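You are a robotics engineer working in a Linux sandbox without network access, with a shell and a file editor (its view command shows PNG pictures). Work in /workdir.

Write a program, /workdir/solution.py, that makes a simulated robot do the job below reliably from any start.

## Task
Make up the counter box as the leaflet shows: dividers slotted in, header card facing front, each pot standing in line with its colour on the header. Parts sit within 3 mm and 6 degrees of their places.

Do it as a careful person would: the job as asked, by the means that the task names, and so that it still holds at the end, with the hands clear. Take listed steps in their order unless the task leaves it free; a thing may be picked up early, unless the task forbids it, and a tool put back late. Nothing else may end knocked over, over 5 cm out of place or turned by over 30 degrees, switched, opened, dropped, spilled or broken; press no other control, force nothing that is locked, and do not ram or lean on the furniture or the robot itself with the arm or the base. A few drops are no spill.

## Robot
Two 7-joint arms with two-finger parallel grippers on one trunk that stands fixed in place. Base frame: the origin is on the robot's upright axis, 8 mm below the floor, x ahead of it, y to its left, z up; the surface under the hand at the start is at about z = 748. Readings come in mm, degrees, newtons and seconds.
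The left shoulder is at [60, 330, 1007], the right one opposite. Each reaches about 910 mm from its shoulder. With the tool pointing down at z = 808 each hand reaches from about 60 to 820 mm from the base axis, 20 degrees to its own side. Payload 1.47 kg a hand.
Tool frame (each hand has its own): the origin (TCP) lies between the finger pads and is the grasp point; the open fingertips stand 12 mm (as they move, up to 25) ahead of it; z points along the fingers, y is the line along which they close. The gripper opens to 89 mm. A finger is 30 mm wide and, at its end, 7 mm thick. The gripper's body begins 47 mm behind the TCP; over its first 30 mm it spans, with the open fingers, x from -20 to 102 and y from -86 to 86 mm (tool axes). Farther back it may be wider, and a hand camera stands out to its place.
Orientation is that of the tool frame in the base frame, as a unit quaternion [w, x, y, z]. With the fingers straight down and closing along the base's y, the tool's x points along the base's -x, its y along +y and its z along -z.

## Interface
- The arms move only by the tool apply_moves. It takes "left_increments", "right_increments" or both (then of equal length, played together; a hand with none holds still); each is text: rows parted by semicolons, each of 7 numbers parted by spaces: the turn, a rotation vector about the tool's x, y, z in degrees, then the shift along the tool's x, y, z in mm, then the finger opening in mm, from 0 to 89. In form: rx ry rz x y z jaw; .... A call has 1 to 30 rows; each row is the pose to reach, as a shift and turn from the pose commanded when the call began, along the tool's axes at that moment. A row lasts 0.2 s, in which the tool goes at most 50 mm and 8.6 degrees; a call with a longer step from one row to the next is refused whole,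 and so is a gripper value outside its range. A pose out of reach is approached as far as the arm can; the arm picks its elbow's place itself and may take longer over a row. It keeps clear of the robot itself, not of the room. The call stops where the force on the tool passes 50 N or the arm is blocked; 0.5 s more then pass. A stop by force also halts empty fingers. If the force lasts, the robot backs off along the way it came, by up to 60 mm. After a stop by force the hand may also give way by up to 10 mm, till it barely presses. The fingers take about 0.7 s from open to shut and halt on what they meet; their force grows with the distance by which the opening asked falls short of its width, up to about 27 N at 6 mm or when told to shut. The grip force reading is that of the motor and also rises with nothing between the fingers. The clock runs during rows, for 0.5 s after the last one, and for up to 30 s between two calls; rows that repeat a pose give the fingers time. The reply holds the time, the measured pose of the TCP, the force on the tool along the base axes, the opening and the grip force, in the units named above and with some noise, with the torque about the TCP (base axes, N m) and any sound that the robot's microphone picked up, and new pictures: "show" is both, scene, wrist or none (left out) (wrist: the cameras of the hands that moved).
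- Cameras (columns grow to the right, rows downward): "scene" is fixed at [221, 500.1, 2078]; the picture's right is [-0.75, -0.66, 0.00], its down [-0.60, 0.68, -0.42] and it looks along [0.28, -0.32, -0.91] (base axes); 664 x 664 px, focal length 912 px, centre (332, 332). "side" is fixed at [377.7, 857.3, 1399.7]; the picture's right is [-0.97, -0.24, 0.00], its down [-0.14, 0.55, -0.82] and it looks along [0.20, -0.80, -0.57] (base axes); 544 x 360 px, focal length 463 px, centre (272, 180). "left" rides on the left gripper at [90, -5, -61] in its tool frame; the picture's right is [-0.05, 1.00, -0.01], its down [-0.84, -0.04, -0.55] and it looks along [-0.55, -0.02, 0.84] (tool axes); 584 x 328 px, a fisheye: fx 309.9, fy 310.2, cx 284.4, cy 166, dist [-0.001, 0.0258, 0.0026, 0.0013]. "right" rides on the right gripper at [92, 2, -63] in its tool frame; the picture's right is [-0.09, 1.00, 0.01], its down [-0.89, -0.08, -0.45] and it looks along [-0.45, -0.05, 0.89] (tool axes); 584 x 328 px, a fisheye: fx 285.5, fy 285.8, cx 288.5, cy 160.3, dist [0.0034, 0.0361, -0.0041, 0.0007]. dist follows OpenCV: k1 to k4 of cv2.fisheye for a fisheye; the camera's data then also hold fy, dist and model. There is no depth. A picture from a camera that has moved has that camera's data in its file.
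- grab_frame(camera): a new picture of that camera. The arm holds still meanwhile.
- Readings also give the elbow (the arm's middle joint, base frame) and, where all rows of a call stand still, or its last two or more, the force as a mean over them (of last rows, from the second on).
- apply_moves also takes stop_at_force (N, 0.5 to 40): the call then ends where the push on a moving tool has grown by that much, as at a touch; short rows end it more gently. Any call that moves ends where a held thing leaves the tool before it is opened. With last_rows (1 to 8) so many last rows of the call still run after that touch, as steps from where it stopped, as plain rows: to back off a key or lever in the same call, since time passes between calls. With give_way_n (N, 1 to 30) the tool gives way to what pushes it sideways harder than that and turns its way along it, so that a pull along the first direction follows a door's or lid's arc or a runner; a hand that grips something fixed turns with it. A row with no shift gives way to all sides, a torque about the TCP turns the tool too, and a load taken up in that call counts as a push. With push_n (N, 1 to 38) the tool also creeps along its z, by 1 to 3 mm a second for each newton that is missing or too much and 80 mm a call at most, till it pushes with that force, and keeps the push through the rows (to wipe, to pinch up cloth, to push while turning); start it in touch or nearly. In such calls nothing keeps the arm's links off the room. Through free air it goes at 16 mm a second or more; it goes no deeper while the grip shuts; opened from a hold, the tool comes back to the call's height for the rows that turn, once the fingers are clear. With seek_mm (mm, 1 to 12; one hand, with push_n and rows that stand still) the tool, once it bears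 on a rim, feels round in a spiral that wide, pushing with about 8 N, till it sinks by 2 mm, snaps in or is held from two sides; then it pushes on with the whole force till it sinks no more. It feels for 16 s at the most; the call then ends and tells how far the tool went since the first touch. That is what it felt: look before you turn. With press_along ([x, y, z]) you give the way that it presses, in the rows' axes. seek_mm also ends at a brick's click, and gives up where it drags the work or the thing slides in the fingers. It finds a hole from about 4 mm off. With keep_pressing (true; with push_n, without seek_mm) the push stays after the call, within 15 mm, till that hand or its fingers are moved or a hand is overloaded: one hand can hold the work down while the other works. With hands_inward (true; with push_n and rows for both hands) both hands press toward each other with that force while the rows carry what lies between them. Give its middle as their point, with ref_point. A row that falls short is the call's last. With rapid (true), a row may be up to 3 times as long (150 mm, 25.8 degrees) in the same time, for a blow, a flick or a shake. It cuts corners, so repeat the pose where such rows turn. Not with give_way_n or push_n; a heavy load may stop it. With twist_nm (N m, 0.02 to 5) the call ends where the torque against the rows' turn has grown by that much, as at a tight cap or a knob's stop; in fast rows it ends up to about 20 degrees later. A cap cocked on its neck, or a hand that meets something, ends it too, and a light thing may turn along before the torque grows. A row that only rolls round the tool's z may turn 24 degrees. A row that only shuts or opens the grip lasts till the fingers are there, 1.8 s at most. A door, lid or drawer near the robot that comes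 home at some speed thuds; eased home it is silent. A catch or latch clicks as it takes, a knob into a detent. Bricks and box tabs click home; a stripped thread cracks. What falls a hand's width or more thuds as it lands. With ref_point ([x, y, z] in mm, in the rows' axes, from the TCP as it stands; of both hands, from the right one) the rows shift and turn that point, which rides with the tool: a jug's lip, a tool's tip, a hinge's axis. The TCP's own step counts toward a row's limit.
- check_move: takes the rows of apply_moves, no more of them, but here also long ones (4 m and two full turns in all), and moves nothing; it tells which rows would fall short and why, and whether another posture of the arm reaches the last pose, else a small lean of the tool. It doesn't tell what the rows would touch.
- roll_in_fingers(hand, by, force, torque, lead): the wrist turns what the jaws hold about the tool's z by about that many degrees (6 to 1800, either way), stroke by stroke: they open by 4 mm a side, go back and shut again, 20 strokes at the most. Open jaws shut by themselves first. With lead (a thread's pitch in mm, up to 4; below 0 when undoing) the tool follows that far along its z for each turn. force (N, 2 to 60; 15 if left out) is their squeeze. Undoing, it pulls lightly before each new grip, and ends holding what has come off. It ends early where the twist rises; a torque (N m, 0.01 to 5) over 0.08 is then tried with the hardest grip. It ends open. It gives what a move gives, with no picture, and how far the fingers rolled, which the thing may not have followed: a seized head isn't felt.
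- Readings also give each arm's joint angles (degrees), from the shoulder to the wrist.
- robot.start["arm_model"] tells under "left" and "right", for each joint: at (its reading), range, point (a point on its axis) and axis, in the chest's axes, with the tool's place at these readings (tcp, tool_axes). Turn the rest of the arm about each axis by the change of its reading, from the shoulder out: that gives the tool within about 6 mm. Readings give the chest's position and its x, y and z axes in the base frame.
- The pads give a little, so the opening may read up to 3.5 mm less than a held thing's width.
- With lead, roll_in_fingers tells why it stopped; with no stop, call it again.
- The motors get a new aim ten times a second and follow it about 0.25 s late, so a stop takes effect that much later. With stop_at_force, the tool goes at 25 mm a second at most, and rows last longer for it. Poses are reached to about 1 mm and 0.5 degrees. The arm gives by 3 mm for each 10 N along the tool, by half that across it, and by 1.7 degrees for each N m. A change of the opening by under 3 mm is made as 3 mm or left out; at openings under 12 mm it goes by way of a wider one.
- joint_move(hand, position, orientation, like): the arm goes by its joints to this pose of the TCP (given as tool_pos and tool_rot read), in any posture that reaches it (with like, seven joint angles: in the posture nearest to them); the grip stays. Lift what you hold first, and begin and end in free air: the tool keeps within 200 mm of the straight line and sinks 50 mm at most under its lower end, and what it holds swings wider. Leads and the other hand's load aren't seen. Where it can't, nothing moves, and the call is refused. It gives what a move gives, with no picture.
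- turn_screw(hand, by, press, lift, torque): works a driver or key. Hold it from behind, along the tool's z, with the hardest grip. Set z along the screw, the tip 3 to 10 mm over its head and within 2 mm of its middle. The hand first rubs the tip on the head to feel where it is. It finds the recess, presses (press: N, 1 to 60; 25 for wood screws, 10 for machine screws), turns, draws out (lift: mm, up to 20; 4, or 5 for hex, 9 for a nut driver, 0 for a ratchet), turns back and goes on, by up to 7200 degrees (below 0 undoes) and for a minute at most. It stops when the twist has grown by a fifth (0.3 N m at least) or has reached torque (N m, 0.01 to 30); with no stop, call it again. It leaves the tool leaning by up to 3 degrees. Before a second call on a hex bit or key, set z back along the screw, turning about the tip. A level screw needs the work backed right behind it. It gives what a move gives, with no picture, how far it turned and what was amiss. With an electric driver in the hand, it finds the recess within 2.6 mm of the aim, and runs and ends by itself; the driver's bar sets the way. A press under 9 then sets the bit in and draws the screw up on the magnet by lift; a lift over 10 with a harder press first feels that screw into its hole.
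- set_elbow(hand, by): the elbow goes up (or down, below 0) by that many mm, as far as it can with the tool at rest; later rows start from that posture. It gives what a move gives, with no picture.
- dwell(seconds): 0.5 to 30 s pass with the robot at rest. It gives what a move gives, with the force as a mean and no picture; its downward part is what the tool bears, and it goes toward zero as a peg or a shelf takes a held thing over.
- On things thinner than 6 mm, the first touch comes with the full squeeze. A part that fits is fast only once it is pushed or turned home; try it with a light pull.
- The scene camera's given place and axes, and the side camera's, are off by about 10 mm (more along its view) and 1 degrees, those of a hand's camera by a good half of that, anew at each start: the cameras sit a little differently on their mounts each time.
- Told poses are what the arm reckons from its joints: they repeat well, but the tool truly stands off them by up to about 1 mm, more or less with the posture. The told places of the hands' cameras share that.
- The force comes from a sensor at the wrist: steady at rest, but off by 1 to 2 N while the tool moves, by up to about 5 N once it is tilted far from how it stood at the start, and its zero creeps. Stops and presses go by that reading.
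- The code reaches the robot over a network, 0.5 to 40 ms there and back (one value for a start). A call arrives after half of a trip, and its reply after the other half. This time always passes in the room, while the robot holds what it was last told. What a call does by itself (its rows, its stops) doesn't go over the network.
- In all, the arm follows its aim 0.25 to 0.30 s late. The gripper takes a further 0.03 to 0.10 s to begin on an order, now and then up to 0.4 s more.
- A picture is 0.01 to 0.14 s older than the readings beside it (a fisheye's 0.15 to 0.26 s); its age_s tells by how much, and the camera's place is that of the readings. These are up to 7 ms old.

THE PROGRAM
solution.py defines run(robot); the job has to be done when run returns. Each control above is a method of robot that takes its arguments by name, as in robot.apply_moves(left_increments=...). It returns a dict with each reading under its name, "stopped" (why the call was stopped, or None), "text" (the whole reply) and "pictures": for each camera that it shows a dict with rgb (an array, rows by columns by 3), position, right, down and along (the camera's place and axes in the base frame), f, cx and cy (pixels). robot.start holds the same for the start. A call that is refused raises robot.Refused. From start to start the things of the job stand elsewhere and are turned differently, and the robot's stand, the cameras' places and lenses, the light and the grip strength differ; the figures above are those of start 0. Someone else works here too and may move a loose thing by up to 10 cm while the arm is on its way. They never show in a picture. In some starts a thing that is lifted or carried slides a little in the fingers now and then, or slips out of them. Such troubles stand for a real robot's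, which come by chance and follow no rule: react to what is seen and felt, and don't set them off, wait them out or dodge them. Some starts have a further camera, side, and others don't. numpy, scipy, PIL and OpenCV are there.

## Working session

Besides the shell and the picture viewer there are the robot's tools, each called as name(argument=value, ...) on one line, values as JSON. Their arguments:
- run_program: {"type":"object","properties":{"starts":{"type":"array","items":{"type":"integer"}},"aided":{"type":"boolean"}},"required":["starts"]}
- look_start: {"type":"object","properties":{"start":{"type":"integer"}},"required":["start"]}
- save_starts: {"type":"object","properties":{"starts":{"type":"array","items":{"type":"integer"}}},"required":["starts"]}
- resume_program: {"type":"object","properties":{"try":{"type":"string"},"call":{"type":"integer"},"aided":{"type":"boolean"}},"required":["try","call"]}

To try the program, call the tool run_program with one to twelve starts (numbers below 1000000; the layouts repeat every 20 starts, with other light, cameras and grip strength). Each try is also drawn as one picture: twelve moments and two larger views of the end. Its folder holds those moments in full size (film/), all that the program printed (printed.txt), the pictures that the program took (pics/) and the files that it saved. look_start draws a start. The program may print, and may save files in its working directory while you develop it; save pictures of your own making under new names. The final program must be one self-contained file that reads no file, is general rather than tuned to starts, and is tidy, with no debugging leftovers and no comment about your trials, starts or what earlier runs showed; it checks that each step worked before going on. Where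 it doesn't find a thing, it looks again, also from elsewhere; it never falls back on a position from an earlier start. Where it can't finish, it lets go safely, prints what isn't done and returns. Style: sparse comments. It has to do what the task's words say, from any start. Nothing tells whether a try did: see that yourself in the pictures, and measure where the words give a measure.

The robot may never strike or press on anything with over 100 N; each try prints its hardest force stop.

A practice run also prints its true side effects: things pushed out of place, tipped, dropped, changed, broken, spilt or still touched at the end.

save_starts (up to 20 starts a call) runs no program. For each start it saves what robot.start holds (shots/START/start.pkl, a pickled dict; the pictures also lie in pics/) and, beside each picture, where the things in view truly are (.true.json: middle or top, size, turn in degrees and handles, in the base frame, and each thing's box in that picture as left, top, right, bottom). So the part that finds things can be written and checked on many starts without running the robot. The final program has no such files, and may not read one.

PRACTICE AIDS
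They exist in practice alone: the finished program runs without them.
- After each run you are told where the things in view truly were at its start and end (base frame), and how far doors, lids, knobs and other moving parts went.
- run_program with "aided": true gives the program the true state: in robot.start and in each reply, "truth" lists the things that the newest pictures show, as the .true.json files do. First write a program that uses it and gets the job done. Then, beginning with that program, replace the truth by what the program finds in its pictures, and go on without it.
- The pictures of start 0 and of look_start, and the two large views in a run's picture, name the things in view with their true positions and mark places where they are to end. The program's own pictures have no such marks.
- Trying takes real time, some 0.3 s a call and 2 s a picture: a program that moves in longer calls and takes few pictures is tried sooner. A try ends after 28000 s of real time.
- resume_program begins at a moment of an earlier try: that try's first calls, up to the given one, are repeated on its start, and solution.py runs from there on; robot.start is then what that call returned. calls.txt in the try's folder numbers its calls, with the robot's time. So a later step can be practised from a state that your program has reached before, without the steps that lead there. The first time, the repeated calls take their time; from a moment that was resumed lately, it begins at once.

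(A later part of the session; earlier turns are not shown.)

```bash
cd /workdir; ls; ls src runs; wc -l src/*.py; cat runs/010_start0/out.txt | tail -60
```

```text
__pycache__
dev.py
devrun.py
exp.py
fit0.py
fit1.py
g.py
g2.py
lg.py
mont.py
pics
runs
shots
solution.py
src
st.py
start0
t1.py
t10.py
t2.py
t3.py
t4.py
t5.py
t6.py
t7.py
t8.py
t9.py
tmp
v.py
runs:
002_start0
003_start0
004_start0
005_start0
006_start0
007_start0
008_start0
008_start14
009_start0
010_start0

src:
__pycache__
p1_base.py
p2_arm.py
p2b_shapes.py
p3_view.py
p4_match.py
p5_find.py
p6_bench.py
p7_plan.py
p8_cards.py
p9_pots.py
pz_main.py
   87 src/p1_base.py
  167 src/p2_arm.py
  127 src/p2b_shapes.py
   98 src/p3_view.py
  233 src/p4_match.py
  134 src/p5_find.py
  161 src/p6_bench.py
  111 src/p7_plan.py
  149 src/p8_cards.py
  105 src/p9_pots.py
   38 src/pz_main.py
 1410 total
   pic 5 overview l call 26 [66, 13, -50, 129, 24, -9, -8]
   pic 6 overview l call 29 [6, 0, -11, 128, 11, 8, -12]
   pic 7 overview l call 32 [2, -29, 0, 148, -3, 28, 4]
   pic 8 calibrate r call 37 [10, 13, 30, 112, -31, 28, 39]
   pic 9 calibrate r call 40 [74, 42, -31, 77, -17, 61, 92]
   pic 10 calibrate r call 44 [36, 37, 0, 74, -2, 60, 15]
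   pic 11 calibrate r call 48 [1, 26, 27, 103, 30, 33, -75]
   pic 12 calibrate r call 52 [73, 20, -21, 132, 48, -25, -19]
calibrated right 5 [611.52  84.23 797.11] -4.19 [ 3.29  5.88 -1.45  0.05  0.24 -0.13]
   pic 13 overview r call 56 [29, 8, -10, 120, -50, 9, 58]
   pic 14 overview r call 59 [35, -10, -29, 134, -19, 19, 18]
   pic 15 overview r call 62 [24, -28, 0, 143, -10, 40, 21]
      rack header card 0.9 0.62
      rack short divider 0.94 0.54
      rack long divider 0.98 0.51
   plan long divider left 4.3 off -20.0 lean -15.0 tip 0 0 [13, 16, 16, 15]
   pic 16 sight l call 67 [92, 43, -74, 135, -17, -29, 58]
      rack long divider 0.98 0.51
   plan long divider left 4.2 off -20.0 lean -15.0 tip 0 0 [12, 15, 15, 14]
   pic 17 take l call 71 [11, 62, 13, 45, 1, 67, -67]
      hover 0.53 [ 1.63 -0.25  0.  ] 0.1
   shut l t 114.2 F [0.1, -0.1, 0.2] gap 2.9 slack 16 [11, 64, 13, 48, 1, 62, -68] 
   drawn l t 115.8 F [-0.1, -0.1, -0.2] gap 2.9 slack 15 [11, 63, 13, 46, 1, 64, -68] 
   pic 18 slot_in l call 79 [4, 28, 20, 94, 5, 53, -75]
      lock left (93, array([-0.42,  0.5 , -0.44]), array([ 0.07, -0.12, -0.03]))
   pic 19 measure r call 80 [40, -13, -6, 144, 48, 12, 120]
      lock right (113, array([-0.73, -0.16, -1.06]), array([-0.23,  0.08, -0.06]))
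      measure 0.62 [-0.18  0.   -0.98] [-0.    0.06 -0.  ]
   inserted 0.0 1.0 l t 133.0 F [-2.5, 1.0, 6.6] gap 2.9 slack 135 [4, 36, 19, 98, 4, 42, -77] 
   pic 20 measure r call 91 [40, -13, -6, 144, 48, 12, 120]
      lock right (100, array([-1.08, -0.76, -1.03]), array([-0.42,  0.19, -0.13]))
      measure 0.37 [-0.    0.    0.25] [-0.   -0.67 -0.  ]
   plan short divider right 1.7 off 23.0 lean -20.0 tip 0 0 [131, 133, 133, 133]
   pic 21 sight r call 97 [58, 9, -38, 148, 18, -29, -2]
      rack short divider 0.97 0.56
   plan short divider right 1.7 off 23.0 lean -20.0 tip 0 0 [132, 134, 134, 133]
   pic 22 take r call 101 [28, 34, -10, 97, -1, 30, 21]
      hover 0.51 [0.13 0.38 0.  ] 0.2
   shut r t 156.4 F [-0.1, -0.1, 0.3] gap 2.9 slack 135 [27, 38, -10, 98, -1, 24, 21] 
   drawn r t 158.0 F [0.0, 0.0, 0.0] gap 2.9 slack 134 [27, 36, -10, 98, -1, 27, 21] 
Traceback (most recent call last):
  File "/workdir/devrun.py", line 32, in dev
    try: main(Spy(robot)); end='END ok'
         ~~~~^^^^^^^^^^^^
  File "/workdir/src/pz_main.py", line 38, in run
    Job(robot).run()
    ~~~~~~~~~~~~~~^^
  File "/workdir/src/pz_main.py", line 30, in run
    self.short.fit(flat_pose(0, y, -DEPTH, 0))
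    ~~~~~~~~~~~~~~^^^^^^^^^^^^^^^^^^^^^^^^^^^^
  File "/workdir/src/p8_cards.py", line 149, in fit
    self.slot_in(grip.arm, seat @ grip.flip)
    ~~~~~~~~~~~~^^^^^^^^^^^^^^^^^^^^^^^^^^^^
  File "/workdir/src/p8_cards.py", line 125, in slot_in
    self.post(bench.other(arm), arm.hand)
    ~~~~~~~~~^^^^^^^^^^^^^^^^^^^^^^^^^^^^
  File "/workdir/src/p8_cards.py", line 102, in post
    raise Trouble("the idle hand has no place to watch from")
exp.Trouble: the idle hand has no place to watch from
END Trouble('the idle hand has no place to watch from')
```

```bash
cd /workdir; cat src/p1_base.py src/p2_arm.py src/p2b_shapes.py
```

```text
"""Make up the counter box: long divider, four short dividers, ten pots, header card."""
import copy
import itertools
from dataclasses import dataclass
from functools import lru_cache

import cv2
import numpy as np
from scipy.optimize import least_squares, linear_sum_assignment
from scipy.spatial.transform import Rotation

EX, EY, EZ = np.eye(3)
OTHER = {"left": "right", "right": "left"}


class Trouble(Exception):
    """A step that did not work."""


# ---------------------------------------------------------------- geometry

def turn(rotvec):
    return Rotation.from_rotvec(rotvec, degrees=True).as_matrix()


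def rotvec(R):
    return Rotation.from_matrix(R).as_rotvec(degrees=True)


def unit(v):
    return v / np.maximum(np.linalg.norm(v, axis=-1, keepdims=True), 1e-9)


def heading(v):
    return np.degrees(np.arctan2(v[1], v[0]))


def wrap(angle, period=360.0):
    return (angle + period / 2) % period - period / 2


class Pose:
    def __init__(self, p=(0, 0, 0), R=np.eye(3)):
        self.p, self.R = np.array(p, float), np.array(R, float)

    def __matmul__(self, other):
        return Pose(self.p + self.R @ other.p, self.R @ other.R)

    def __call__(self, points):
        return np.asarray(points, float) @ self.R.T + self.p

    def inv(self):
        return Pose(-self.R.T @ self.p, self.R.T)

    def shifted(self, d):
        return Pose(self.p + d, self.R)

    def nudged(self, shift, rot=(0, 0, 0)):
        return self @ Pose(shift, turn(rot))

    def towards(self, other, t):
        return Pose(self.p + t * (other.p - self.p), self.R @ turn(t * rotvec(self.R.T @ other.R)))

    def gap(self, other):
        return np.linalg.norm(other.p - self.p), np.linalg.norm(rotvec(self.R.T @ other.R))

    @property
    def yaw(self):
        return heading(self.R[:, 0])


def flat_pose(x, y, z, yaw):
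    return Pose((x, y, z), turn(yaw * EZ))


def tool_rot(yaw, lean=0.0):
    """Fingers down, the camera on the side `yaw`, the tips leaning that way by `lean`."""
    return turn(yaw * EZ) @ turn(-lean * EY) @ np.diag([1.0, -1.0, -1.0])


def tool_yaw(R):
    return wrap(heading(R[:, 1]) + 90)


def tip_depth(jaw):
    """How far the fingertips stand ahead of the TCP; the fingers swing on links."""
    return np.sqrt(55.0 ** 2 - (jaw / 2 - 9.0) ** 2) - 30.0


# ---------------------------------------------------------------- arms

STRETCH = 648.9           # shoulder to wrist, arm straight
WRIST_BACK, WRIST_SIDE = 246.7, 76.0
OPEN = 89.0


def told_camera(picture):
    u, _, vt = np.linalg.svd(np.column_stack([picture[k] for k in ("right", "down", "along")]))
    return Pose(picture["position"], u @ vt)


class Arm:
    """Moves one hand through absolute poses and keeps track of the commanded one."""

    def __init__(self, robot, name):
        self.robot, self.name, self.reply = robot, name, robot.start
        self.side = 1.0 if name == "left" else -1.0
        model = robot.start["arm_model"][name]
        self.shoulder = np.array(robot.start["chest position"]) + model["point"][0]
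        self.roll_sense = np.sign(np.dot(model["axis"][6], model["tool_axes"][2]))
        self.swing_sense = np.sign(model["axis"][0][2])
        self.aim, self.jaw = self.pose, min(self.gap, OPEN)
        self.mount, self.box = np.zeros(6), None
        self.load, self.hold, self.aside = None, None, False
        self.lens = self.pose.inv() @ told_camera(robot.start["pictures"][name])

    def read(self, key):
        return self.reply[f"{self.name}_{key}"]

    @property
    def pose(self):
        w, x, y, z = self.read("tool_rot")
        return Pose(self.read("tool_pos"), Rotation.from_quat([x, y, z, w]).as_matrix())

    @property
    def gap(self):
        return self.read("finger_gap")

    @property
    def force(self):
        return np.array(self.read("wrist_force"))

    def slack(self, pose):
        """Reach that is left over at this pose of the tool, in mm."""
        d = pose.p - self.shoulder
        along = d @ pose.R[:, 2]
        across = np.sqrt(max(d @ d - along ** 2, 0.0))
        return STRETCH - np.hypot(along - WRIST_BACK, across - WRIST_SIDE)

    def strain(self, *poses):
        """Grows as the arm nears its full stretch, a straight wrist or the wrist's stop."""
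        worst = 0.0
        for pose in poses:
            slack, z = self.slack(pose), pose.R[:, 2]
            wrist = pose.p - WRIST_BACK * z - self.shoulder
            rolled = abs(wrap(tool_yaw(pose.R) - heading(wrist)))
            if slack < 8 or rolled > 135:
                return np.inf
            bend = 35 + 0.1 * max(0, 300 - slack) - np.degrees(np.arcsin(z @ unit(wrist * [1, 1, 0])))
            worst = max(worst, max(0, 40 - slack) / 15 + max(0, 15 - bend) / 10 + max(0, rolled - 60) / 50)
        return worst

    @property
    def awkward(self):
        joints = self.read("joint angles")
        return abs(joints[2]) > 50 or abs(joints[4]) > 100 or joints[5] < 0

    @property
    def hand(self):
        return Thing("hand", self.pose, BODY + finger_blocks(self.gap))

    def within_reach(self, pose, margin=10.0):
        """The pose, drawn towards the shoulder as far as it has to be."""
        inward = unit((self.shoulder - pose.p) * [1, 1, 0])
        for _ in range(80):
            if self.slack(pose) >= margin:
                break
            pose = pose.shifted(4 * inward)
        return pose

    def bearing(self, point):
        return heading(point - self.shoulder)

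    def eye_pose(self, target, yaw, tilt, distance):
        """The tool pose whose camera looks at `target`, `tilt` degrees from straight down towards `yaw`."""
        along = self.lens.R[:, 2]
        R = tool_rot(yaw, tilt + np.degrees(np.arctan2(-along[0], along[2])))
        return Pose(target - R @ (distance * along + self.lens.p), R)

    def play(self, rows, **options):
        """Runs (pose, jaw) rows; returns why they were stopped, if they were."""
        for first in range(0, len(rows), 30):
            part, back = rows[first:first + 30], self.aim.inv()
            steps = [(back @ pose, jaw) for pose, jaw in part]
            text = ";".join(" ".join(f"{v:.4f}" for v in (*rotvec(s.R), *s.p, jaw)) for s, jaw in steps)
            try:
                self.reply = self.robot.apply_moves(**{f"{self.name}_increments": text}, **options)
            except self.robot.Refused as refusal:
                raise Trouble(f"a move was refused: {refusal}") from None
            self.aim, self.jaw = part[-1]
            stopped = self.reply["stopped"] or next((k for k in self.reply if "out of reach" in k), None)
            if stopped:
                self.aim = self.pose
                return stopped
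        return None

    def rows(self, path, jaw=None, step=45.0, angle=8.0):
        jaw, here, rows = self.jaw if jaw is None else jaw, self.aim, []
        for goal in path:
            far, turned = here.gap(goal)
            count = max(1, int(np.ceil(max(far / step, turned / angle))))
            rows += [(here.towards(goal, k / count), jaw) for k in range(1, count + 1)]
            here = goal
        return rows

    def move(self, *path, jaw=None, step=45.0, angle=8.0, rest=0, **options):
        rows = self.rows(path, jaw, step, angle)
        return self.play(rows + rows[-1:] * rest, **options)

    def glide(self, path, jaw=None, rest=0):
        """Follows closely spaced poses, with as few rows as the step limits allow."""
        kept = [self.aim]
        for pose, following in zip(path, path[1:]):
            far, turned = kept[-1].gap(following)
            if far > 41 or turned > 8:
                kept.append(pose)
        return self.move(*kept[1:], path[-1], jaw=jaw, rest=rest)

    def swing(self, goal):
        """Goes by the joints, into a posture with the elbow up and the wrist untwisted."""
        bearing = self.bearing(goal.p - WRIST_BACK * goal.R[:, 2])
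        rolled = wrap(tool_yaw(goal.R) - bearing)
        like = [self.swing_sense * bearing, 20, 0, 110, 0, 60, -self.roll_sense * rolled]
        x, y, z, w = Rotation.from_matrix(goal.R).as_quat()
        try:
            self.reply = self.robot.joint_move(hand=self.name, position=goal.p.tolist(), orientation=[w, x, y, z],
                                               like=[float(v) for v in like])
        except self.robot.Refused as refusal:
            print('   swing refused',refusal)  #DEV
            return False
        self.aim = self.pose if self.reply["stopped"] else goal
        return not self.reply["stopped"]

    def centre_wrist(self):
        angle = -self.roll_sense * self.read("joint angles")[6]
        self.play([(self.aim.nudged((0, 0, 0), EZ * angle * k / 9), self.jaw) for k in range(1, 10)])

    def feel(self, goal, force, step):
        """Goes on until something pushes back; gives how far short of the goal that was."""
        stopped = self.move(goal, step=step, stop_at_force=force)
        return np.linalg.norm(goal.p - self.pose.p) if stopped else 0.0

    def set_jaw(self, jaw):
        return self.play([(self.aim, jaw)] * 2)

    def settle(self, goal):
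        """Takes out what the joints' friction leaves over."""
        for _ in range(4):
            now = self.pose
            far, turned = now.gap(goal)
            if far < 0.4 and turned < 0.2 or far > 5:
                break
            self.move(self.aim.towards(self.aim @ now.inv() @ goal, 0.6))
        self.aim = goal


# ---------------------------------------------------------------- shapes

# Box frame: middle of the liner's rim, x to the back, y to the left.
RIM, DEPTH, PITCH, ROW = 48.3, 41.7, 53.0, 26.5
LINER_IN, LINER_OUT = np.array([51.4, 130.6]), np.array([55.7, 134.9])
CHANNEL = 60.0
POT_RADIUS, POT_HEIGHT = 19.0, 58.0
RACK_HEIGHT, RACK_FLOOR = 18.0, 6.0
PATCH_WIDTH, PATCH_LOW, PATCH_HIGH = 47.0, 56.0, 87.0
HUES = {"red": 2.0, "gold": 41.0, "green": 140.0, "blue": 222.0, "purple": 278.0}


@dataclass(frozen=True)
class Kind:
    """A card. Its frame lies in the middle of its lower edge, x along it, z up."""
    name: str
    length: float
    height: float
    rack: tuple
    slots: tuple = (0.0,)
    notches: tuple = ()

    @property
    def block(self):
        return block((-self.length / 2, self.length / 2), (-1.5, 1.5), (0, self.height))


LONG = Kind("long divider", 269.0, 38.0, (80.0, 22.0), notches=(-79.5, -26.5, 26.5, 79.5))
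SHORT = Kind("short divider", 110.0, 38.0, (45.0, 76.0), slots=(-54.0, -18.0, 18.0, 54.0))
HEADER = Kind("header card", 268.0, 125.0, (80.0, 22.0))


def block(x, y, z):
    return np.sort(np.array([x, y, z], float).T, axis=0)


def rack_block(kind):
    return block((-kind.rack[0], kind.rack[0]), (-kind.rack[1], kind.rack[1]),
                 (-RACK_FLOOR, RACK_HEIGHT - RACK_FLOOR))


def lattice(*ranges, step):
    axes = [np.linspace(lo, hi, int(np.ceil((hi - lo) / step)) + 1) for lo, hi in ranges]
    return np.stack(np.meshgrid(*axes, indexing="ij"), -1).reshape(-1, len(ranges))


def corners(b):
    return np.array(list(itertools.product(*b.T)))


def block_distance(b, points):
    d = np.maximum(b[0] - points, points - b[1])
    return np.linalg.norm(np.maximum(d, 0), axis=-1) + np.minimum(d.max(-1), 0)


def finger_blocks(jaw):
    tip, half = tip_depth(jaw), jaw / 2
    return [block(x, (s * y0, s * y1), z) for s in (-1, 1) for x, y0, y1, z in (
        ((-15, 15), half, half + 7, (tip - 10, tip)),
        ((-15, 15), half, half + 13, (tip - 44, tip - 10)),
        ((-15, 15), half, half + 28, (tip - 60, tip - 44)),
        ((-8, 8), half, half + 47, (tip - 90, tip - 60)))]


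POT = [block((-a, a), (-b, b), (0, POT_HEIGHT)) for a, b in ((19, 8), (15, 15), (8, 19))]
BOX = [block((-60, 66), (-139, 139), (-RIM, -DEPTH)),
       block((-60, -LINER_IN[0]), (-139, 139), (-RIM, 0)), block((LINER_IN[0], 66), (-139, 139), (-RIM, 0)),
       block((-60, 66), (-139, -LINER_IN[1]), (-RIM, 0)), block((-60, 66), (LINER_IN[1], 139), (-RIM, 0))]
BODY = [block((-38, 38), (-57, 57), (-160, -47)), block((-63, -38), (-23, 23), (-121, -81)),
        block((68, 112), (-22, 22), (-100, -52)), block((38, 68), (-10, 10), (-130, -90)),
        block((-50, 50), (-50, 50), (-270, -160))]


def skin(blocks, step):
    """Points on the surfaces of the blocks."""
    filled = [(b, lattice(*b.T, step=step)) for b in blocks]
    return np.vstack([points[block_distance(b, points) > -1e-6] for b, points in filled])


@lru_cache(maxsize=None)
def hand_points(jaw):
    return np.vstack([skin(finger_blocks(jaw), 7.5), skin(BODY, 16)])


@dataclass(eq=False)
class Thing:
    """A rigid thing: blocks in the frame `pose`."""
    name: str
    pose: Pose
    blocks: list
    kind: object = None


def clearance(points, things, enough=25.0):
    least = enough
    for thing in things:
        local, bounds = thing.pose.inv()(points), np.vstack(thing.blocks)
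        near = local[np.all((local > bounds.min(0) - enough) & (local < bounds.max(0) + enough), axis=1)]
        if len(near):
            least = min(least, *(block_distance(b, near).min() for b in thing.blocks))
    return least


def blocked(eye, points, blocks):
    """Whether the line of sight to each point passes through one of the blocks."""
    hit = np.zeros(len(points), bool)
    d = points - eye
    d = np.where(np.abs(d) < 1e-6, 1e-6, d)
    for b in blocks:
        t = np.sort(((b + [[0.1], [-0.1]] - eye)[:, None] / d), axis=0)
        hit |= (t[0].max(1) < np.minimum(t[1].min(1), 1.0)) & (t[1].min(1) > 0)
    return hit


def segment(a, b, step):
    """Rows of point and direction along an edge."""
    a, b = np.array(a, float), np.array(b, float)
    count = max(1, round(np.linalg.norm(b - a) / step))
    points = a + np.outer((np.arange(count) + 0.5) / count, b - a)
    return np.hstack([points, np.tile(unit(b - a), (count, 1))])


def block_edges(b, step):
    return np.vstack([segment(p, q, step) for p, q in itertools.combinations(corners(b), 2)
                      if np.count_nonzero(p != q) == 1 and np.abs(p - q).max() > 4])
```

```bash
cd /workdir; cat src/p3_view.py src/p4_match.py src/p5_find.py
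```

```text
# ---------------------------------------------------------------- pictures

class View:
    """A picture with its camera; `arm.mount` corrects the told place of a hand camera."""

    def __init__(self, picture, arm=None):
        self.told, self.arm = told_camera(picture), arm
        self.tool, self.jaw = (arm.pose, arm.gap) if arm else (None, None)
        self.focal = np.array([picture["f"], picture.get("fy", picture["f"])])
        self.centre = np.array([picture["cx"], picture["cy"]])
        self.dist = np.array(picture["dist"]) if picture.get("model") == "fisheye" else None
        self.rgb = np.asarray(picture["rgb"], np.float32)
        self.size = np.array(self.rgb.shape[1::-1])
        self.cache = {}
        self.balance()
        self.free = np.ones(self.rgb.shape[:2], np.float32)
        if arm:
            self.free = self.without([Thing("fingers", self.tool, finger_blocks(self.jaw))]).free

    def without(self, things):
        """The same picture with these things masked out."""
        view, free = copy.copy(self), np.ones_like(self.free)
        for thing in things:
            for b in thing.blocks:
                points = thing.pose(lattice(*(b + [[-1.5], [1.5]]).T, step=15))
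                outline = self.project(points[(points - self.camera.p) @ self.camera.R[:, 2] > 20])
                if len(outline):
                    cv2.fillConvexPoly(free, cv2.convexHull(np.rint(outline).astype(np.int32)), 0)
        view.free = self.free * cv2.erode(free, np.ones((7, 7)))
        return view

    def balance(self):
        """Takes the grey table as white, then works out hue and saturation."""
        smooth = cv2.GaussianBlur(self.rgb, (0, 0), 0.8) + 2
        pixels = smooth[::4, ::4].reshape(-1, 3)
        pixels = pixels[(pixels.min(1) > 45) & (pixels.max(1) < 245)]
        tint = np.log(pixels / pixels[:, 1:2]) if len(pixels) else np.zeros((1, 3))
        white = np.zeros(3)
        for width in (0.3, 0.2, 0.12, 0.08, 0.08):
            near = np.linalg.norm(tint - white, axis=1) < width
            if near.sum() > 50:
                white = np.median(tint[near], axis=0)
        self.white = np.exp(white).astype(np.float32)
        self.colour = smooth / self.white
        self.hue, self.sat, self.value = cv2.split(cv2.cvtColor(self.colour, cv2.COLOR_RGB2HSV))

    @property
    def camera(self):
        return self.told.nudged(self.arm.mount[:3], self.arm.mount[3:]) if self.arm else self.told

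    def project(self, points, camera=None):
        camera = camera or self.camera
        c = (np.asarray(points) - camera.p) @ camera.R
        if self.dist is None:
            return self.centre + self.focal * c[..., :2] / np.maximum(c[..., 2:], 1e-3)
        r = np.maximum(np.hypot(c[..., 0], c[..., 1]), 1e-9)
        t = np.arctan2(r, c[..., 2])
        bent = t * np.polyval(np.r_[self.dist[::-1], 1], np.minimum(t * t, 2.0))
        return self.centre + self.focal * c[..., :2] * (bent / r)[..., None]

    def rays(self, uv):
        xy = (np.asarray(uv, float) - self.centre) / self.focal
        if self.dist is None:
            return unit(np.concatenate([xy, np.ones_like(xy[..., :1])], -1)) @ self.camera.R.T
        t = bent = np.linalg.norm(xy, axis=-1, keepdims=True)
        for _ in range(8):
            t = bent / np.polyval(np.r_[self.dist[::-1], 1], t * t)
        return np.concatenate([unit(xy) * np.sin(t), np.cos(t)], -1) @ self.camera.R.T

    def on_level(self, uv, z):
        d, eye = self.rays(uv), self.camera.p
        return eye + d * (z - eye[2]) / np.minimum(d[..., 2:], -1e-3)

    def inside(self, uv, margin=3):
        return np.all((uv >= margin) & (uv <= self.size - 1 - margin), axis=-1)

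    def clear(self, uv):
        return self.inside(uv) & (self.sample(self.free, uv, cv2.INTER_NEAREST) > 0)

    def feature(self, function, *arguments):
        if (function, arguments) not in self.cache:
            self.cache[function, arguments] = function(self, *arguments).astype(np.float32)
        return self.cache[function, arguments]

    def blurred(self, width, feature=None):
        if (width, feature) not in self.cache:
            image = self.feature(*feature) if feature else self.rgb
            self.cache[width, feature] = cv2.GaussianBlur(image, (0, 0), 0.7 * width)
        return self.cache[width, feature]

    @staticmethod
    def sample(image, uv, mode=cv2.INTER_LINEAR):
        flat = np.clip(uv, -10, 1e4).reshape(-1, 2).astype(np.float32)
        padded = np.pad(flat, ((0, -len(flat) % 1024), (0, 0))).reshape(-1, 1024, 2)
        out = cv2.remap(image, padded, None, mode, borderMode=cv2.BORDER_REPLICATE)
        return out.reshape(-1, *image.shape[2:])[:len(flat)].reshape(*uv.shape[:-1], *image.shape[2:])


# ---------------------------------------------------------------- matching

def ramp(x, zero, one):
    return np.clip((x - zero) / (one - zero), 0, 1)


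def hue_off(view, hue):
    return np.abs(wrap(view.hue - hue))


def brown(view):
    return ramp(hue_off(view, 32), 16, 10) * ramp(view.sat, 0.18, 0.36) * ramp(view.sat, 0.76, 0.66)


def warmth(view):
    return (view.colour[..., 0] - view.colour[..., 2]) * ramp(view.sat, 0.8, 0.7)


def dark(view):
    return ramp(view.value, 75, 50) * ramp(view.sat, 0.45, 0.3)


def painted(view, colour):
    low = 0.48 if colour == "gold" else 0.28
    width = 13 if colour == "gold" else 24
    return ramp(hue_off(view, HUES[colour]), width, width - 7) * ramp(view.sat, low, low + 0.1)


def vivid(view):
    return np.max([painted(view, colour) for colour in HUES], axis=0)


def tint(view, colour):
    """How far each pixel leans towards the colour, whatever its brightness."""
    pure = np.cos(np.radians(HUES[colour] - np.array([0, 120, 240])))
    image = view.blurred(0.7) / view.white + 6
    return 250 * (image @ pure) / image.sum(-1)


BROWN, DARK, VIVID = (brown,), (dark,), (vivid,)


def top_scores(views, layers, yaws, level, area, cell=3.0):
    """Slides layers of (feature, height, points, weight) over the table; gives places and scores by yaw."""
    r = int(np.ceil(max(np.linalg.norm(points, axis=1).max() for _, _, points, _ in layers) / cell)) + 2
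    xs, ys = (lo + cell * np.arange(-r, int((hi - lo) / cell) + r + 1) for lo, hi in area)
    grid = np.stack(np.meshgrid(xs, ys, indexing="ij"), -1)
    maps = {}
    for feature, z, _, _ in layers:
        if (feature, z) not in maps:
            total, seen = np.zeros((2, *grid.shape[:2]), np.float32)
            points = np.dstack([grid, np.full(grid.shape[:2], level + z)])
            for view in views:
                uv = view.project(points)
                weight = view.clear(uv) * view.focal[0] ** 2 / np.sum((points - view.camera.p) ** 2, -1)
                total += view.sample(view.feature(*feature), uv) * weight
                seen += weight
            maps[feature, z] = total / np.maximum(seen, 1e-3)
    scores = []
    for yaw in yaws:
        kernels = {key: np.zeros((2 * r + 1, 2 * r + 1), np.float32) for key in maps}
        for feature, z, points, weight in layers:
            at = np.rint(points @ turn(yaw * EZ)[:2, :2].T / cell).astype(int) + r
            np.add.at(kernels[feature, z], tuple(at.T), weight / len(points))
        scores.append(sum(cv2.matchTemplate(maps[key], kernels[key], cv2.TM_CCORR) for key in maps))
    return grid[r:-r, r:-r], np.array(scores)


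def top_search(views, layers, yaws, level, area):
    places, scores = top_scores(views, layers, yaws, level, area)
    k, i, j = np.unravel_index(scores.argmax(), scores.shape)
    return flat_pose(*places[i, j], level, yaws[k]), scores[k, i, j]


def patch(x, y, hole=(0, 0)):
    points = lattice((-x, x), (-y, y), step=2.5)
    return points[(np.abs(points) >= hole).any(1)]


def around(point, reach):
    return [(v - reach, v + reach) for v in point[:2]]


def edge_normals(view, points, directions, camera=None):
    uv = view.project(points, camera)
    along = unit(view.project(points + 0.5 * directions, camera) - uv)
    return uv, along[..., ::-1] * [-1, 1]


def edge_strength(view, points, directions, width, feature=None):
    """The change of colour across edges or, given a feature, its rise towards their right side."""
    uv, normal = edge_normals(view, points, directions)
    image = view.blurred(width, feature)
    step = view.sample(image, uv + width * normal) - view.sample(image, uv - width * normal)
    step = step if feature else np.linalg.norm(step, axis=-1)
    return step / (np.abs(step) + 30)


def hidden(view, points, things):
    behind = np.zeros(len(points), bool)
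    for thing in things:
        back = thing.pose.inv()
        behind |= blocked(back(view.camera.p), back(points), thing.blocks)
    return behind


def visible_edges(view, pose, edges, blocks, others=()):
    points = pose(edges[:, :3])
    return edges[view.clear(view.project(points)) & ~hidden(view, points, [Thing("", pose, blocks), *others])]


def edge_search(views, pose, edges, blocks, spans, others=(), pivot=(0, 0, 0), feature=None, finest=0.12):
    """Searches the pose that lays the model's edges on the pictures' edges.

    spans: half ranges of shift and turn about `pivot`, in the model's axes. Gives the pose and its mean score.
    """
    spans, pivot = np.array(spans, float), np.array(pivot, float)
    lever = np.array([np.linalg.norm(np.cross(edges[:, :3] - pivot, axis), axis=1).max() for axis in np.eye(3)])
    per_mm = np.r_[np.ones(3), np.degrees(1 / np.maximum(lever, 1))]
    free = np.count_nonzero(spans)
    step = max(1.0, (np.prod(2 * (spans / per_mm)[spans > 0]) / 5000) ** (1 / free))
    score = 0.0
    while step > finest:
        axes = [np.arange(-np.ceil(s / (step * k)), np.ceil(s / (step * k)) + 0.5) * step * k
                for s, k in zip(spans, per_mm)]
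        tries = np.stack(np.meshgrid(*axes, indexing="ij"), -1).reshape(-1, 6)
        R = pose.R @ turn(tries[:, 3:])
        p = pose(tries[:, :3] + pivot) - R @ pivot
        total, count = np.zeros(len(tries)), 0
        for view in views:
            seen = visible_edges(view, pose, edges, blocks, others)
            if len(seen):
                pixel = np.linalg.norm(pose.p - view.camera.p) / view.focal[0]
                width = max(1.0, round(1.4 * step / pixel) / 2)
                points = p[:, None] + seen[:, :3] @ R.transpose(0, 2, 1)
                total += edge_strength(view, points, seen[:, 3:] @ R.transpose(0, 2, 1), width, feature).sum(1)
                count += len(seen)
        total /= max(count, 1)
        best = total.argmax()
        pose, score = Pose(p[best], R[best]), total[best]
        spans, step = np.where(spans > 0, 1.99 * step * per_mm, 0), step / 2
    return pose, score


def trace(view, image, points, directions, brighter, reach, camera=None):
    """Finds, across each edge, the steepest rise of `image` towards the brighter side (else the right)."""
    uv, normal = edge_normals(view, points, directions, camera)
    if brighter is not None:
        normal *= np.sign(np.sum((view.project(points + 0.5 * brighter, camera) - uv) * normal, -1))[:, None]
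    s = np.arange(-reach - 1, reach + 1.01, 0.25)
    values = view.sample(image, uv[:, None] + s[:, None] * normal[:, None], cv2.INTER_CUBIC)
    rise = values[:, 4:] - values[:, :-4]
    k = np.clip(rise.argmax(1), 1, rise.shape[1] - 2)
    before, peak, after = (rise[np.arange(len(k)), k + d] for d in (-1, 0, 1))
    at = s[k + 2] + 0.25 * np.clip(0.5 * (before - after) / np.minimum(before - 2 * peak + after, -1e-6), -1, 1)
    found = uv + at[:, None] * normal
    return found, normal, (peak > 6) & (peak >= before) & (peak >= after) & view.clear(found)


# ---------------------------------------------------------------- the box

def liner_edges():
    """Rows of point, direction, brighter side and facing for the top of the liner."""
    rows = []
    for s in (-1, 1):
        for out, along, runs, gaps in (
                (s * EX, EY, [k * PITCH + d for k in range(-2, 3) for d in np.linspace(-16, 16, 5)], LONG.notches),
                (s * EY, EX, [d for d in np.linspace(-45, 45, 14) if abs(d) > 8], (0.0,))):
            inner, outer = out * np.r_[LINER_IN, 0], out * np.r_[LINER_OUT, 0]
            for d in runs:
                rows.append([outer + d * along, along, -out, 0 * EZ])
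                rows.append([inner + d * along, along, out, -out])
            for d, e in itertools.product(gaps, (-1, 1)):
                rows.append([(inner + outer) / 2 + (d + 4.8 * e) * along, out, e * along, 0 * EZ])
    return np.array(rows)


LINER = liner_edges()
OUTLINE = np.abs(LINER[:, 0, :2] / LINER_OUT).max(1) > 0.999
BOX_LAYERS = [(BROWN, 0, patch(53, 132, (30, 110)), 0.7), (BROWN, 0, patch(30, 110), 0.3),
              (BROWN, 0, patch(69, 148, (58, 137)), -1.0)]


@dataclass
class Lock:
    """The liner as traced in one picture, and the box's pose as that camera alone has it."""
    view: View
    box: Pose
    points: np.ndarray
    found: np.ndarray
    normals: np.ndarray

    def misfit(self, box, camera):
        return np.sum((self.view.project(box(self.points), camera) - self.found) * self.normals, -1)


def lock_box(view, guess, reaches=(4, 2, 1.5), others=()):
    camera, box, lock = view.camera, guess, None
    for reach in reaches:
        points, directions, brighter, facing = (LINER[:, k] @ box.R.T for k in range(4))
        points = points + box.p
        image = view.feature(warmth) if reach > 4 else view.blurred(0.7)[..., 0].copy()
        found, normals, ok = trace(view, image, points, directions, brighter, reach, camera)
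        ok &= OUTLINE if reach > 4 else ~facing.any(1) | (np.sum(unit(camera.p - points) * facing, 1) > 0.15)
        ok &= ~hidden(view, points, others)
        if ok.sum() < 25:
            return None
        lock = Lock(view, box, LINER[ok, 0], found[ok], normals[ok])
        start = guess.inv() @ box
        fit = least_squares(lambda x: np.r_[lock.misfit(guess.nudged(x[:3], x[3:]), camera), x[:3] / 40, x[3:] / 2],
                            np.r_[start.p, rotvec(start.R)], loss="soft_l1" if reach > 4 else "cauchy",
                            f_scale=0.5, max_nfev=30)
        box = lock.box = guess.nudged(fit.x[:3], fit.x[3:])
    good = np.abs(lock.misfit(box, camera)) < 0.8
    lengthwise = np.abs(LINER[ok, 2, 1]) > 0.5
    if good.mean() < 0.7 or min((good & lengthwise).sum(), (good & ~lengthwise).sum()) < 8:
        return None
    return Lock(view, box, lock.points[good], lock.found[good], lock.normals[good])


def calibrate(locks):
    """The level box and the camera mount that fit one hand's pictures best."""
    def misfit(x):
        box, mount, slips = flat_pose(*x[:4]), x[4:10], x[10:].reshape(-1, 6)
        parts = [lock.misfit(box, lock.view.told.nudged(mount[:3] + slip[:3], mount[3:] + slip[3:]))
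                 for lock, slip in zip(locks, slips)]
        return np.r_[np.concatenate(parts), mount[:3] / 5, mount[3:] / 0.6, (slips / np.repeat([0.4, 0.1], 3)).ravel()]

    first = locks[0].box
    x = least_squares(misfit, np.r_[first.p, first.yaw, locks[0].view.arm.mount, np.zeros(6 * len(locks))]).x
    return flat_pose(*x[:4]), x[4:10]


# ---------------------------------------------------------------- cards

def strips(x, y):
    """Points of the strips x[0] <= |x| <= x[1], y[0] <= |y| <= y[1]."""
    return np.vstack([lattice(x, y, step=2.5) * signs for signs in itertools.product((-1, 1), repeat=2)])


def rack_layers(kind, slots):
    """What a rack with cards in these slots looks like, by height over the cards' lower edge."""
    x, y = kind.rack
    end = kind.length / 2
    cards = np.vstack([patch(end - 3, 0) + [0, slot] for slot in slots])
    beyond = np.vstack([strips((end + 6, end + 16), (0, 0)) + [0, slot] for slot in slots])
    if kind is HEADER:
        patches = np.vstack([patch(21, 0) + [k * PITCH, 0] for k in range(-2, 3)])
        return [(VIVID, 60, patches, 0.3), (VIVID, 83, patches, 0.3), (DARK, 22, cards, 0.2), (DARK, 48, cards, 0.2),
                (DARK, 35, beyond, -0.2), (VIVID, 48, cards, -0.2), (VIVID, 95, cards, -0.2)]
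    return [(BROWN, 12, patch(x - 2, y - 2), 0.4), (BROWN, 20, cards, 0.3), (BROWN, 34, cards, 0.3),
            (BROWN, 20, beyond, -0.3), (BROWN, 12, strips((0, x), (y + 12, y + 22)), -0.3),
            (BROWN, 12, strips((x + 14, x + 26), (y, y + 12)), -0.2)]


def card_edges(kind, step=6.0):
    edges = [block_edges(kind.block, step)]
    for x, side, face in itertools.product(kind.notches, (-1.8, 1.8), (-1.5, 1.5)):
        edges.append(segment((x + side, face, kind.height / 2), (x + side, face, kind.height), step))
    for x in (-kind.length / 2, kind.length / 2):
        edges += [segment((x, -0.8, kind.height), (x, 0.8, kind.height), 0.5)]
    if kind is HEADER:
        for k in range(-2, 3):
            x = (k * PITCH - PATCH_WIDTH / 2, k * PITCH + PATCH_WIDTH / 2)
            edges += [segment((u, 1.5, PATCH_LOW + 4), (u, 1.5, PATCH_HIGH - 4), step) for u in x]
            edges += [segment((x[0] + 4, 1.5, z), (x[1] - 4, 1.5, z), 2 * step) for z in (PATCH_LOW, PATCH_HIGH)]
    return np.vstack(edges)


def rack_model(kind, slots):
    edges = [block_edges(rack_block(kind), 12)] + [card_edges(kind, 12) + slot * np.eye(6)[1] for slot in slots]
    return np.vstack(edges), [rack_block(kind)] + [kind.block + slot * EY for slot in slots]


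def find_rack(views, kind, slots, yaws, table, area, others):
    """The pose of a rack with its cards, or None."""
    pose, likeness = top_search([view.without(others) for view in views], rack_layers(kind, slots),
                                yaws, table + RACK_FLOOR, area)
    if likeness < 0.45:
        return None
    edges, blocks = rack_model(kind, slots)
    views = sorted(views, key=lambda view: -len(visible_edges(view, pose, edges, blocks, others))
                   / np.linalg.norm(view.camera.p - pose.p))[:3]
    pose, sharpness = edge_search(views, pose, edges, blocks, (10, 8, 0, 0, 0, 5), others)
    print('      rack',kind.name,round(likeness,2),round(sharpness,2))  #DEV
    return pose if sharpness > 0.3 else None


def read_header(views, pose, others):
    """The colours of the header's patches, from left to right as the robot sees them."""
    votes = np.zeros((5, len(HUES)))
    for view, k in itertools.product(views, range(5)):
        points = pose(lattice((-20, 20), (1.5, 1.5), (PATCH_LOW + 3, PATCH_HIGH - 3), step=5) + (2 - k) * PITCH * EX)
        uv = view.project(points)
        uv = uv[view.clear(uv) & ~hidden(view, points, others)]
        if len(uv) and pose.inv()(view.camera.p)[1] > 60:
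            votes[k] += [view.sample(view.feature(painted, colour), uv).sum() for colour in HUES]
    return [list(HUES)[k] for k in linear_sum_assignment(-votes)[1]]


# ---------------------------------------------------------------- pots

def circle(count):
    angles = np.linspace(0, 2 * np.pi, count, endpoint=False)
    return np.column_stack([np.cos(angles), np.sin(angles), np.zeros(count)])


def pot_edges(view, pose):
    """The borders of lid and stripe that face the camera, each running with the colour on its right."""
    eye, out = pose.inv()(view.camera.p), circle(40)
    rows = []
    for radius, z, side, least in ((18.45, 57.2, -1, 0), (18.45, 46.3, 1, 0), (17.8, 36.5, -1, 0.3), (17.8, 30.7, 1, 0.3)):
        points = radius * out + z * EZ
        keep = np.sum(unit(eye - points) * out, 1) > least
        if not rows and eye[2] > z:
            keep, side = ~keep, 1
        rows.append(np.hstack([points, side * np.cross(out, EZ)])[keep])
    return np.vstack(rows)


def fit_pot(view, guess, colour, spans=(6, 6, 0, 0, 0), others=()):
    """Lays lid and stripe on the picture, within `spans` of shift and tilt about the lid; None if no pot is there."""
    feature, lid, spans = (tint, colour), POT_HEIGHT * EZ, np.array(spans, float)
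    start, _ = edge_search([view], guess, pot_edges(view, guess), [], np.r_[spans, 0], others, lid, feature, 0.6)
    rows = visible_edges(view, start, pot_edges(view, start), [], others)
    if len(rows) < 12:
        return None
    found, normals, ok = trace(view, view.feature(*feature), start(rows[:, :3]), rows[:, 3:] @ start.R.T, None, 3)

    def placed(x):
        return start.nudged(lid + x[:3], (x[3], x[4], 0)).nudged(-lid)

    def misfit(x):
        return np.sum((view.project(placed(x)(rows[ok, :3])) - found[ok]) * normals[ok], 1)

    if ok.sum() < 12:
        return None
    x = least_squares(lambda x: np.r_[misfit(x), x / np.maximum(spans, 0.01)], np.zeros(5), loss="cauchy").x
    uv = view.project(placed(x)(np.vstack([r * circle(12) + lid for r in (7, 15)])))
    uv = uv[view.clear(uv)]
    filled = len(uv) > 6 and np.mean((view.sample(hue_off(view, HUES[colour]), uv) < 20)
                                     & (view.sample(view.sat, uv) > 0.2)) > 0.6
    return placed(x) if filled and (np.abs(misfit(x)) < 2).sum() > 0.6 * len(rows) else None


def find_pots(views, colour, level, area, others=()):
    """Poses of the pots of one colour that stand on this level, the surest first."""
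    disc = np.vstack([r * circle(3 * r)[:, :2] for r in (4, 9, 13, 16)])
    ring = np.vstack([r * circle(2 * r)[:, :2] for r in (23, 26)])
    feature = (painted, colour)
    views = [view.without([thing for thing in others if thing.kind is HEADER]) for view in views]
    places, (scores,) = top_scores(views, [(feature, POT_HEIGHT, disc, 1.0), (feature, POT_HEIGHT, ring, -0.7)],
                                   [0], level, area)
    pots = []
    while scores.max() > 0.4:
        place = places[np.unravel_index(scores.argmax(), scores.shape)]
        scores[np.linalg.norm(places - place, axis=-1) < 34] = 0
        guess = flat_pose(*place, level, 0)
        lid = guess(POT_RADIUS * circle(8) + POT_HEIGHT * EZ)
        near = sorted((view for view in views if view.clear(view.project(lid)).sum() > 5),
                      key=lambda view: np.linalg.norm(view.camera.p - guess.p))[:3]
        fits = [pose.p for pose in (fit_pot(view, guess, colour) for view in near) if pose]
        if 2 * len(fits) >= max(len(near), 1) and np.ptp(fits, axis=0).max() < 14:
            pots.append(Pose(np.median(fits, axis=0)))
    return pots
```

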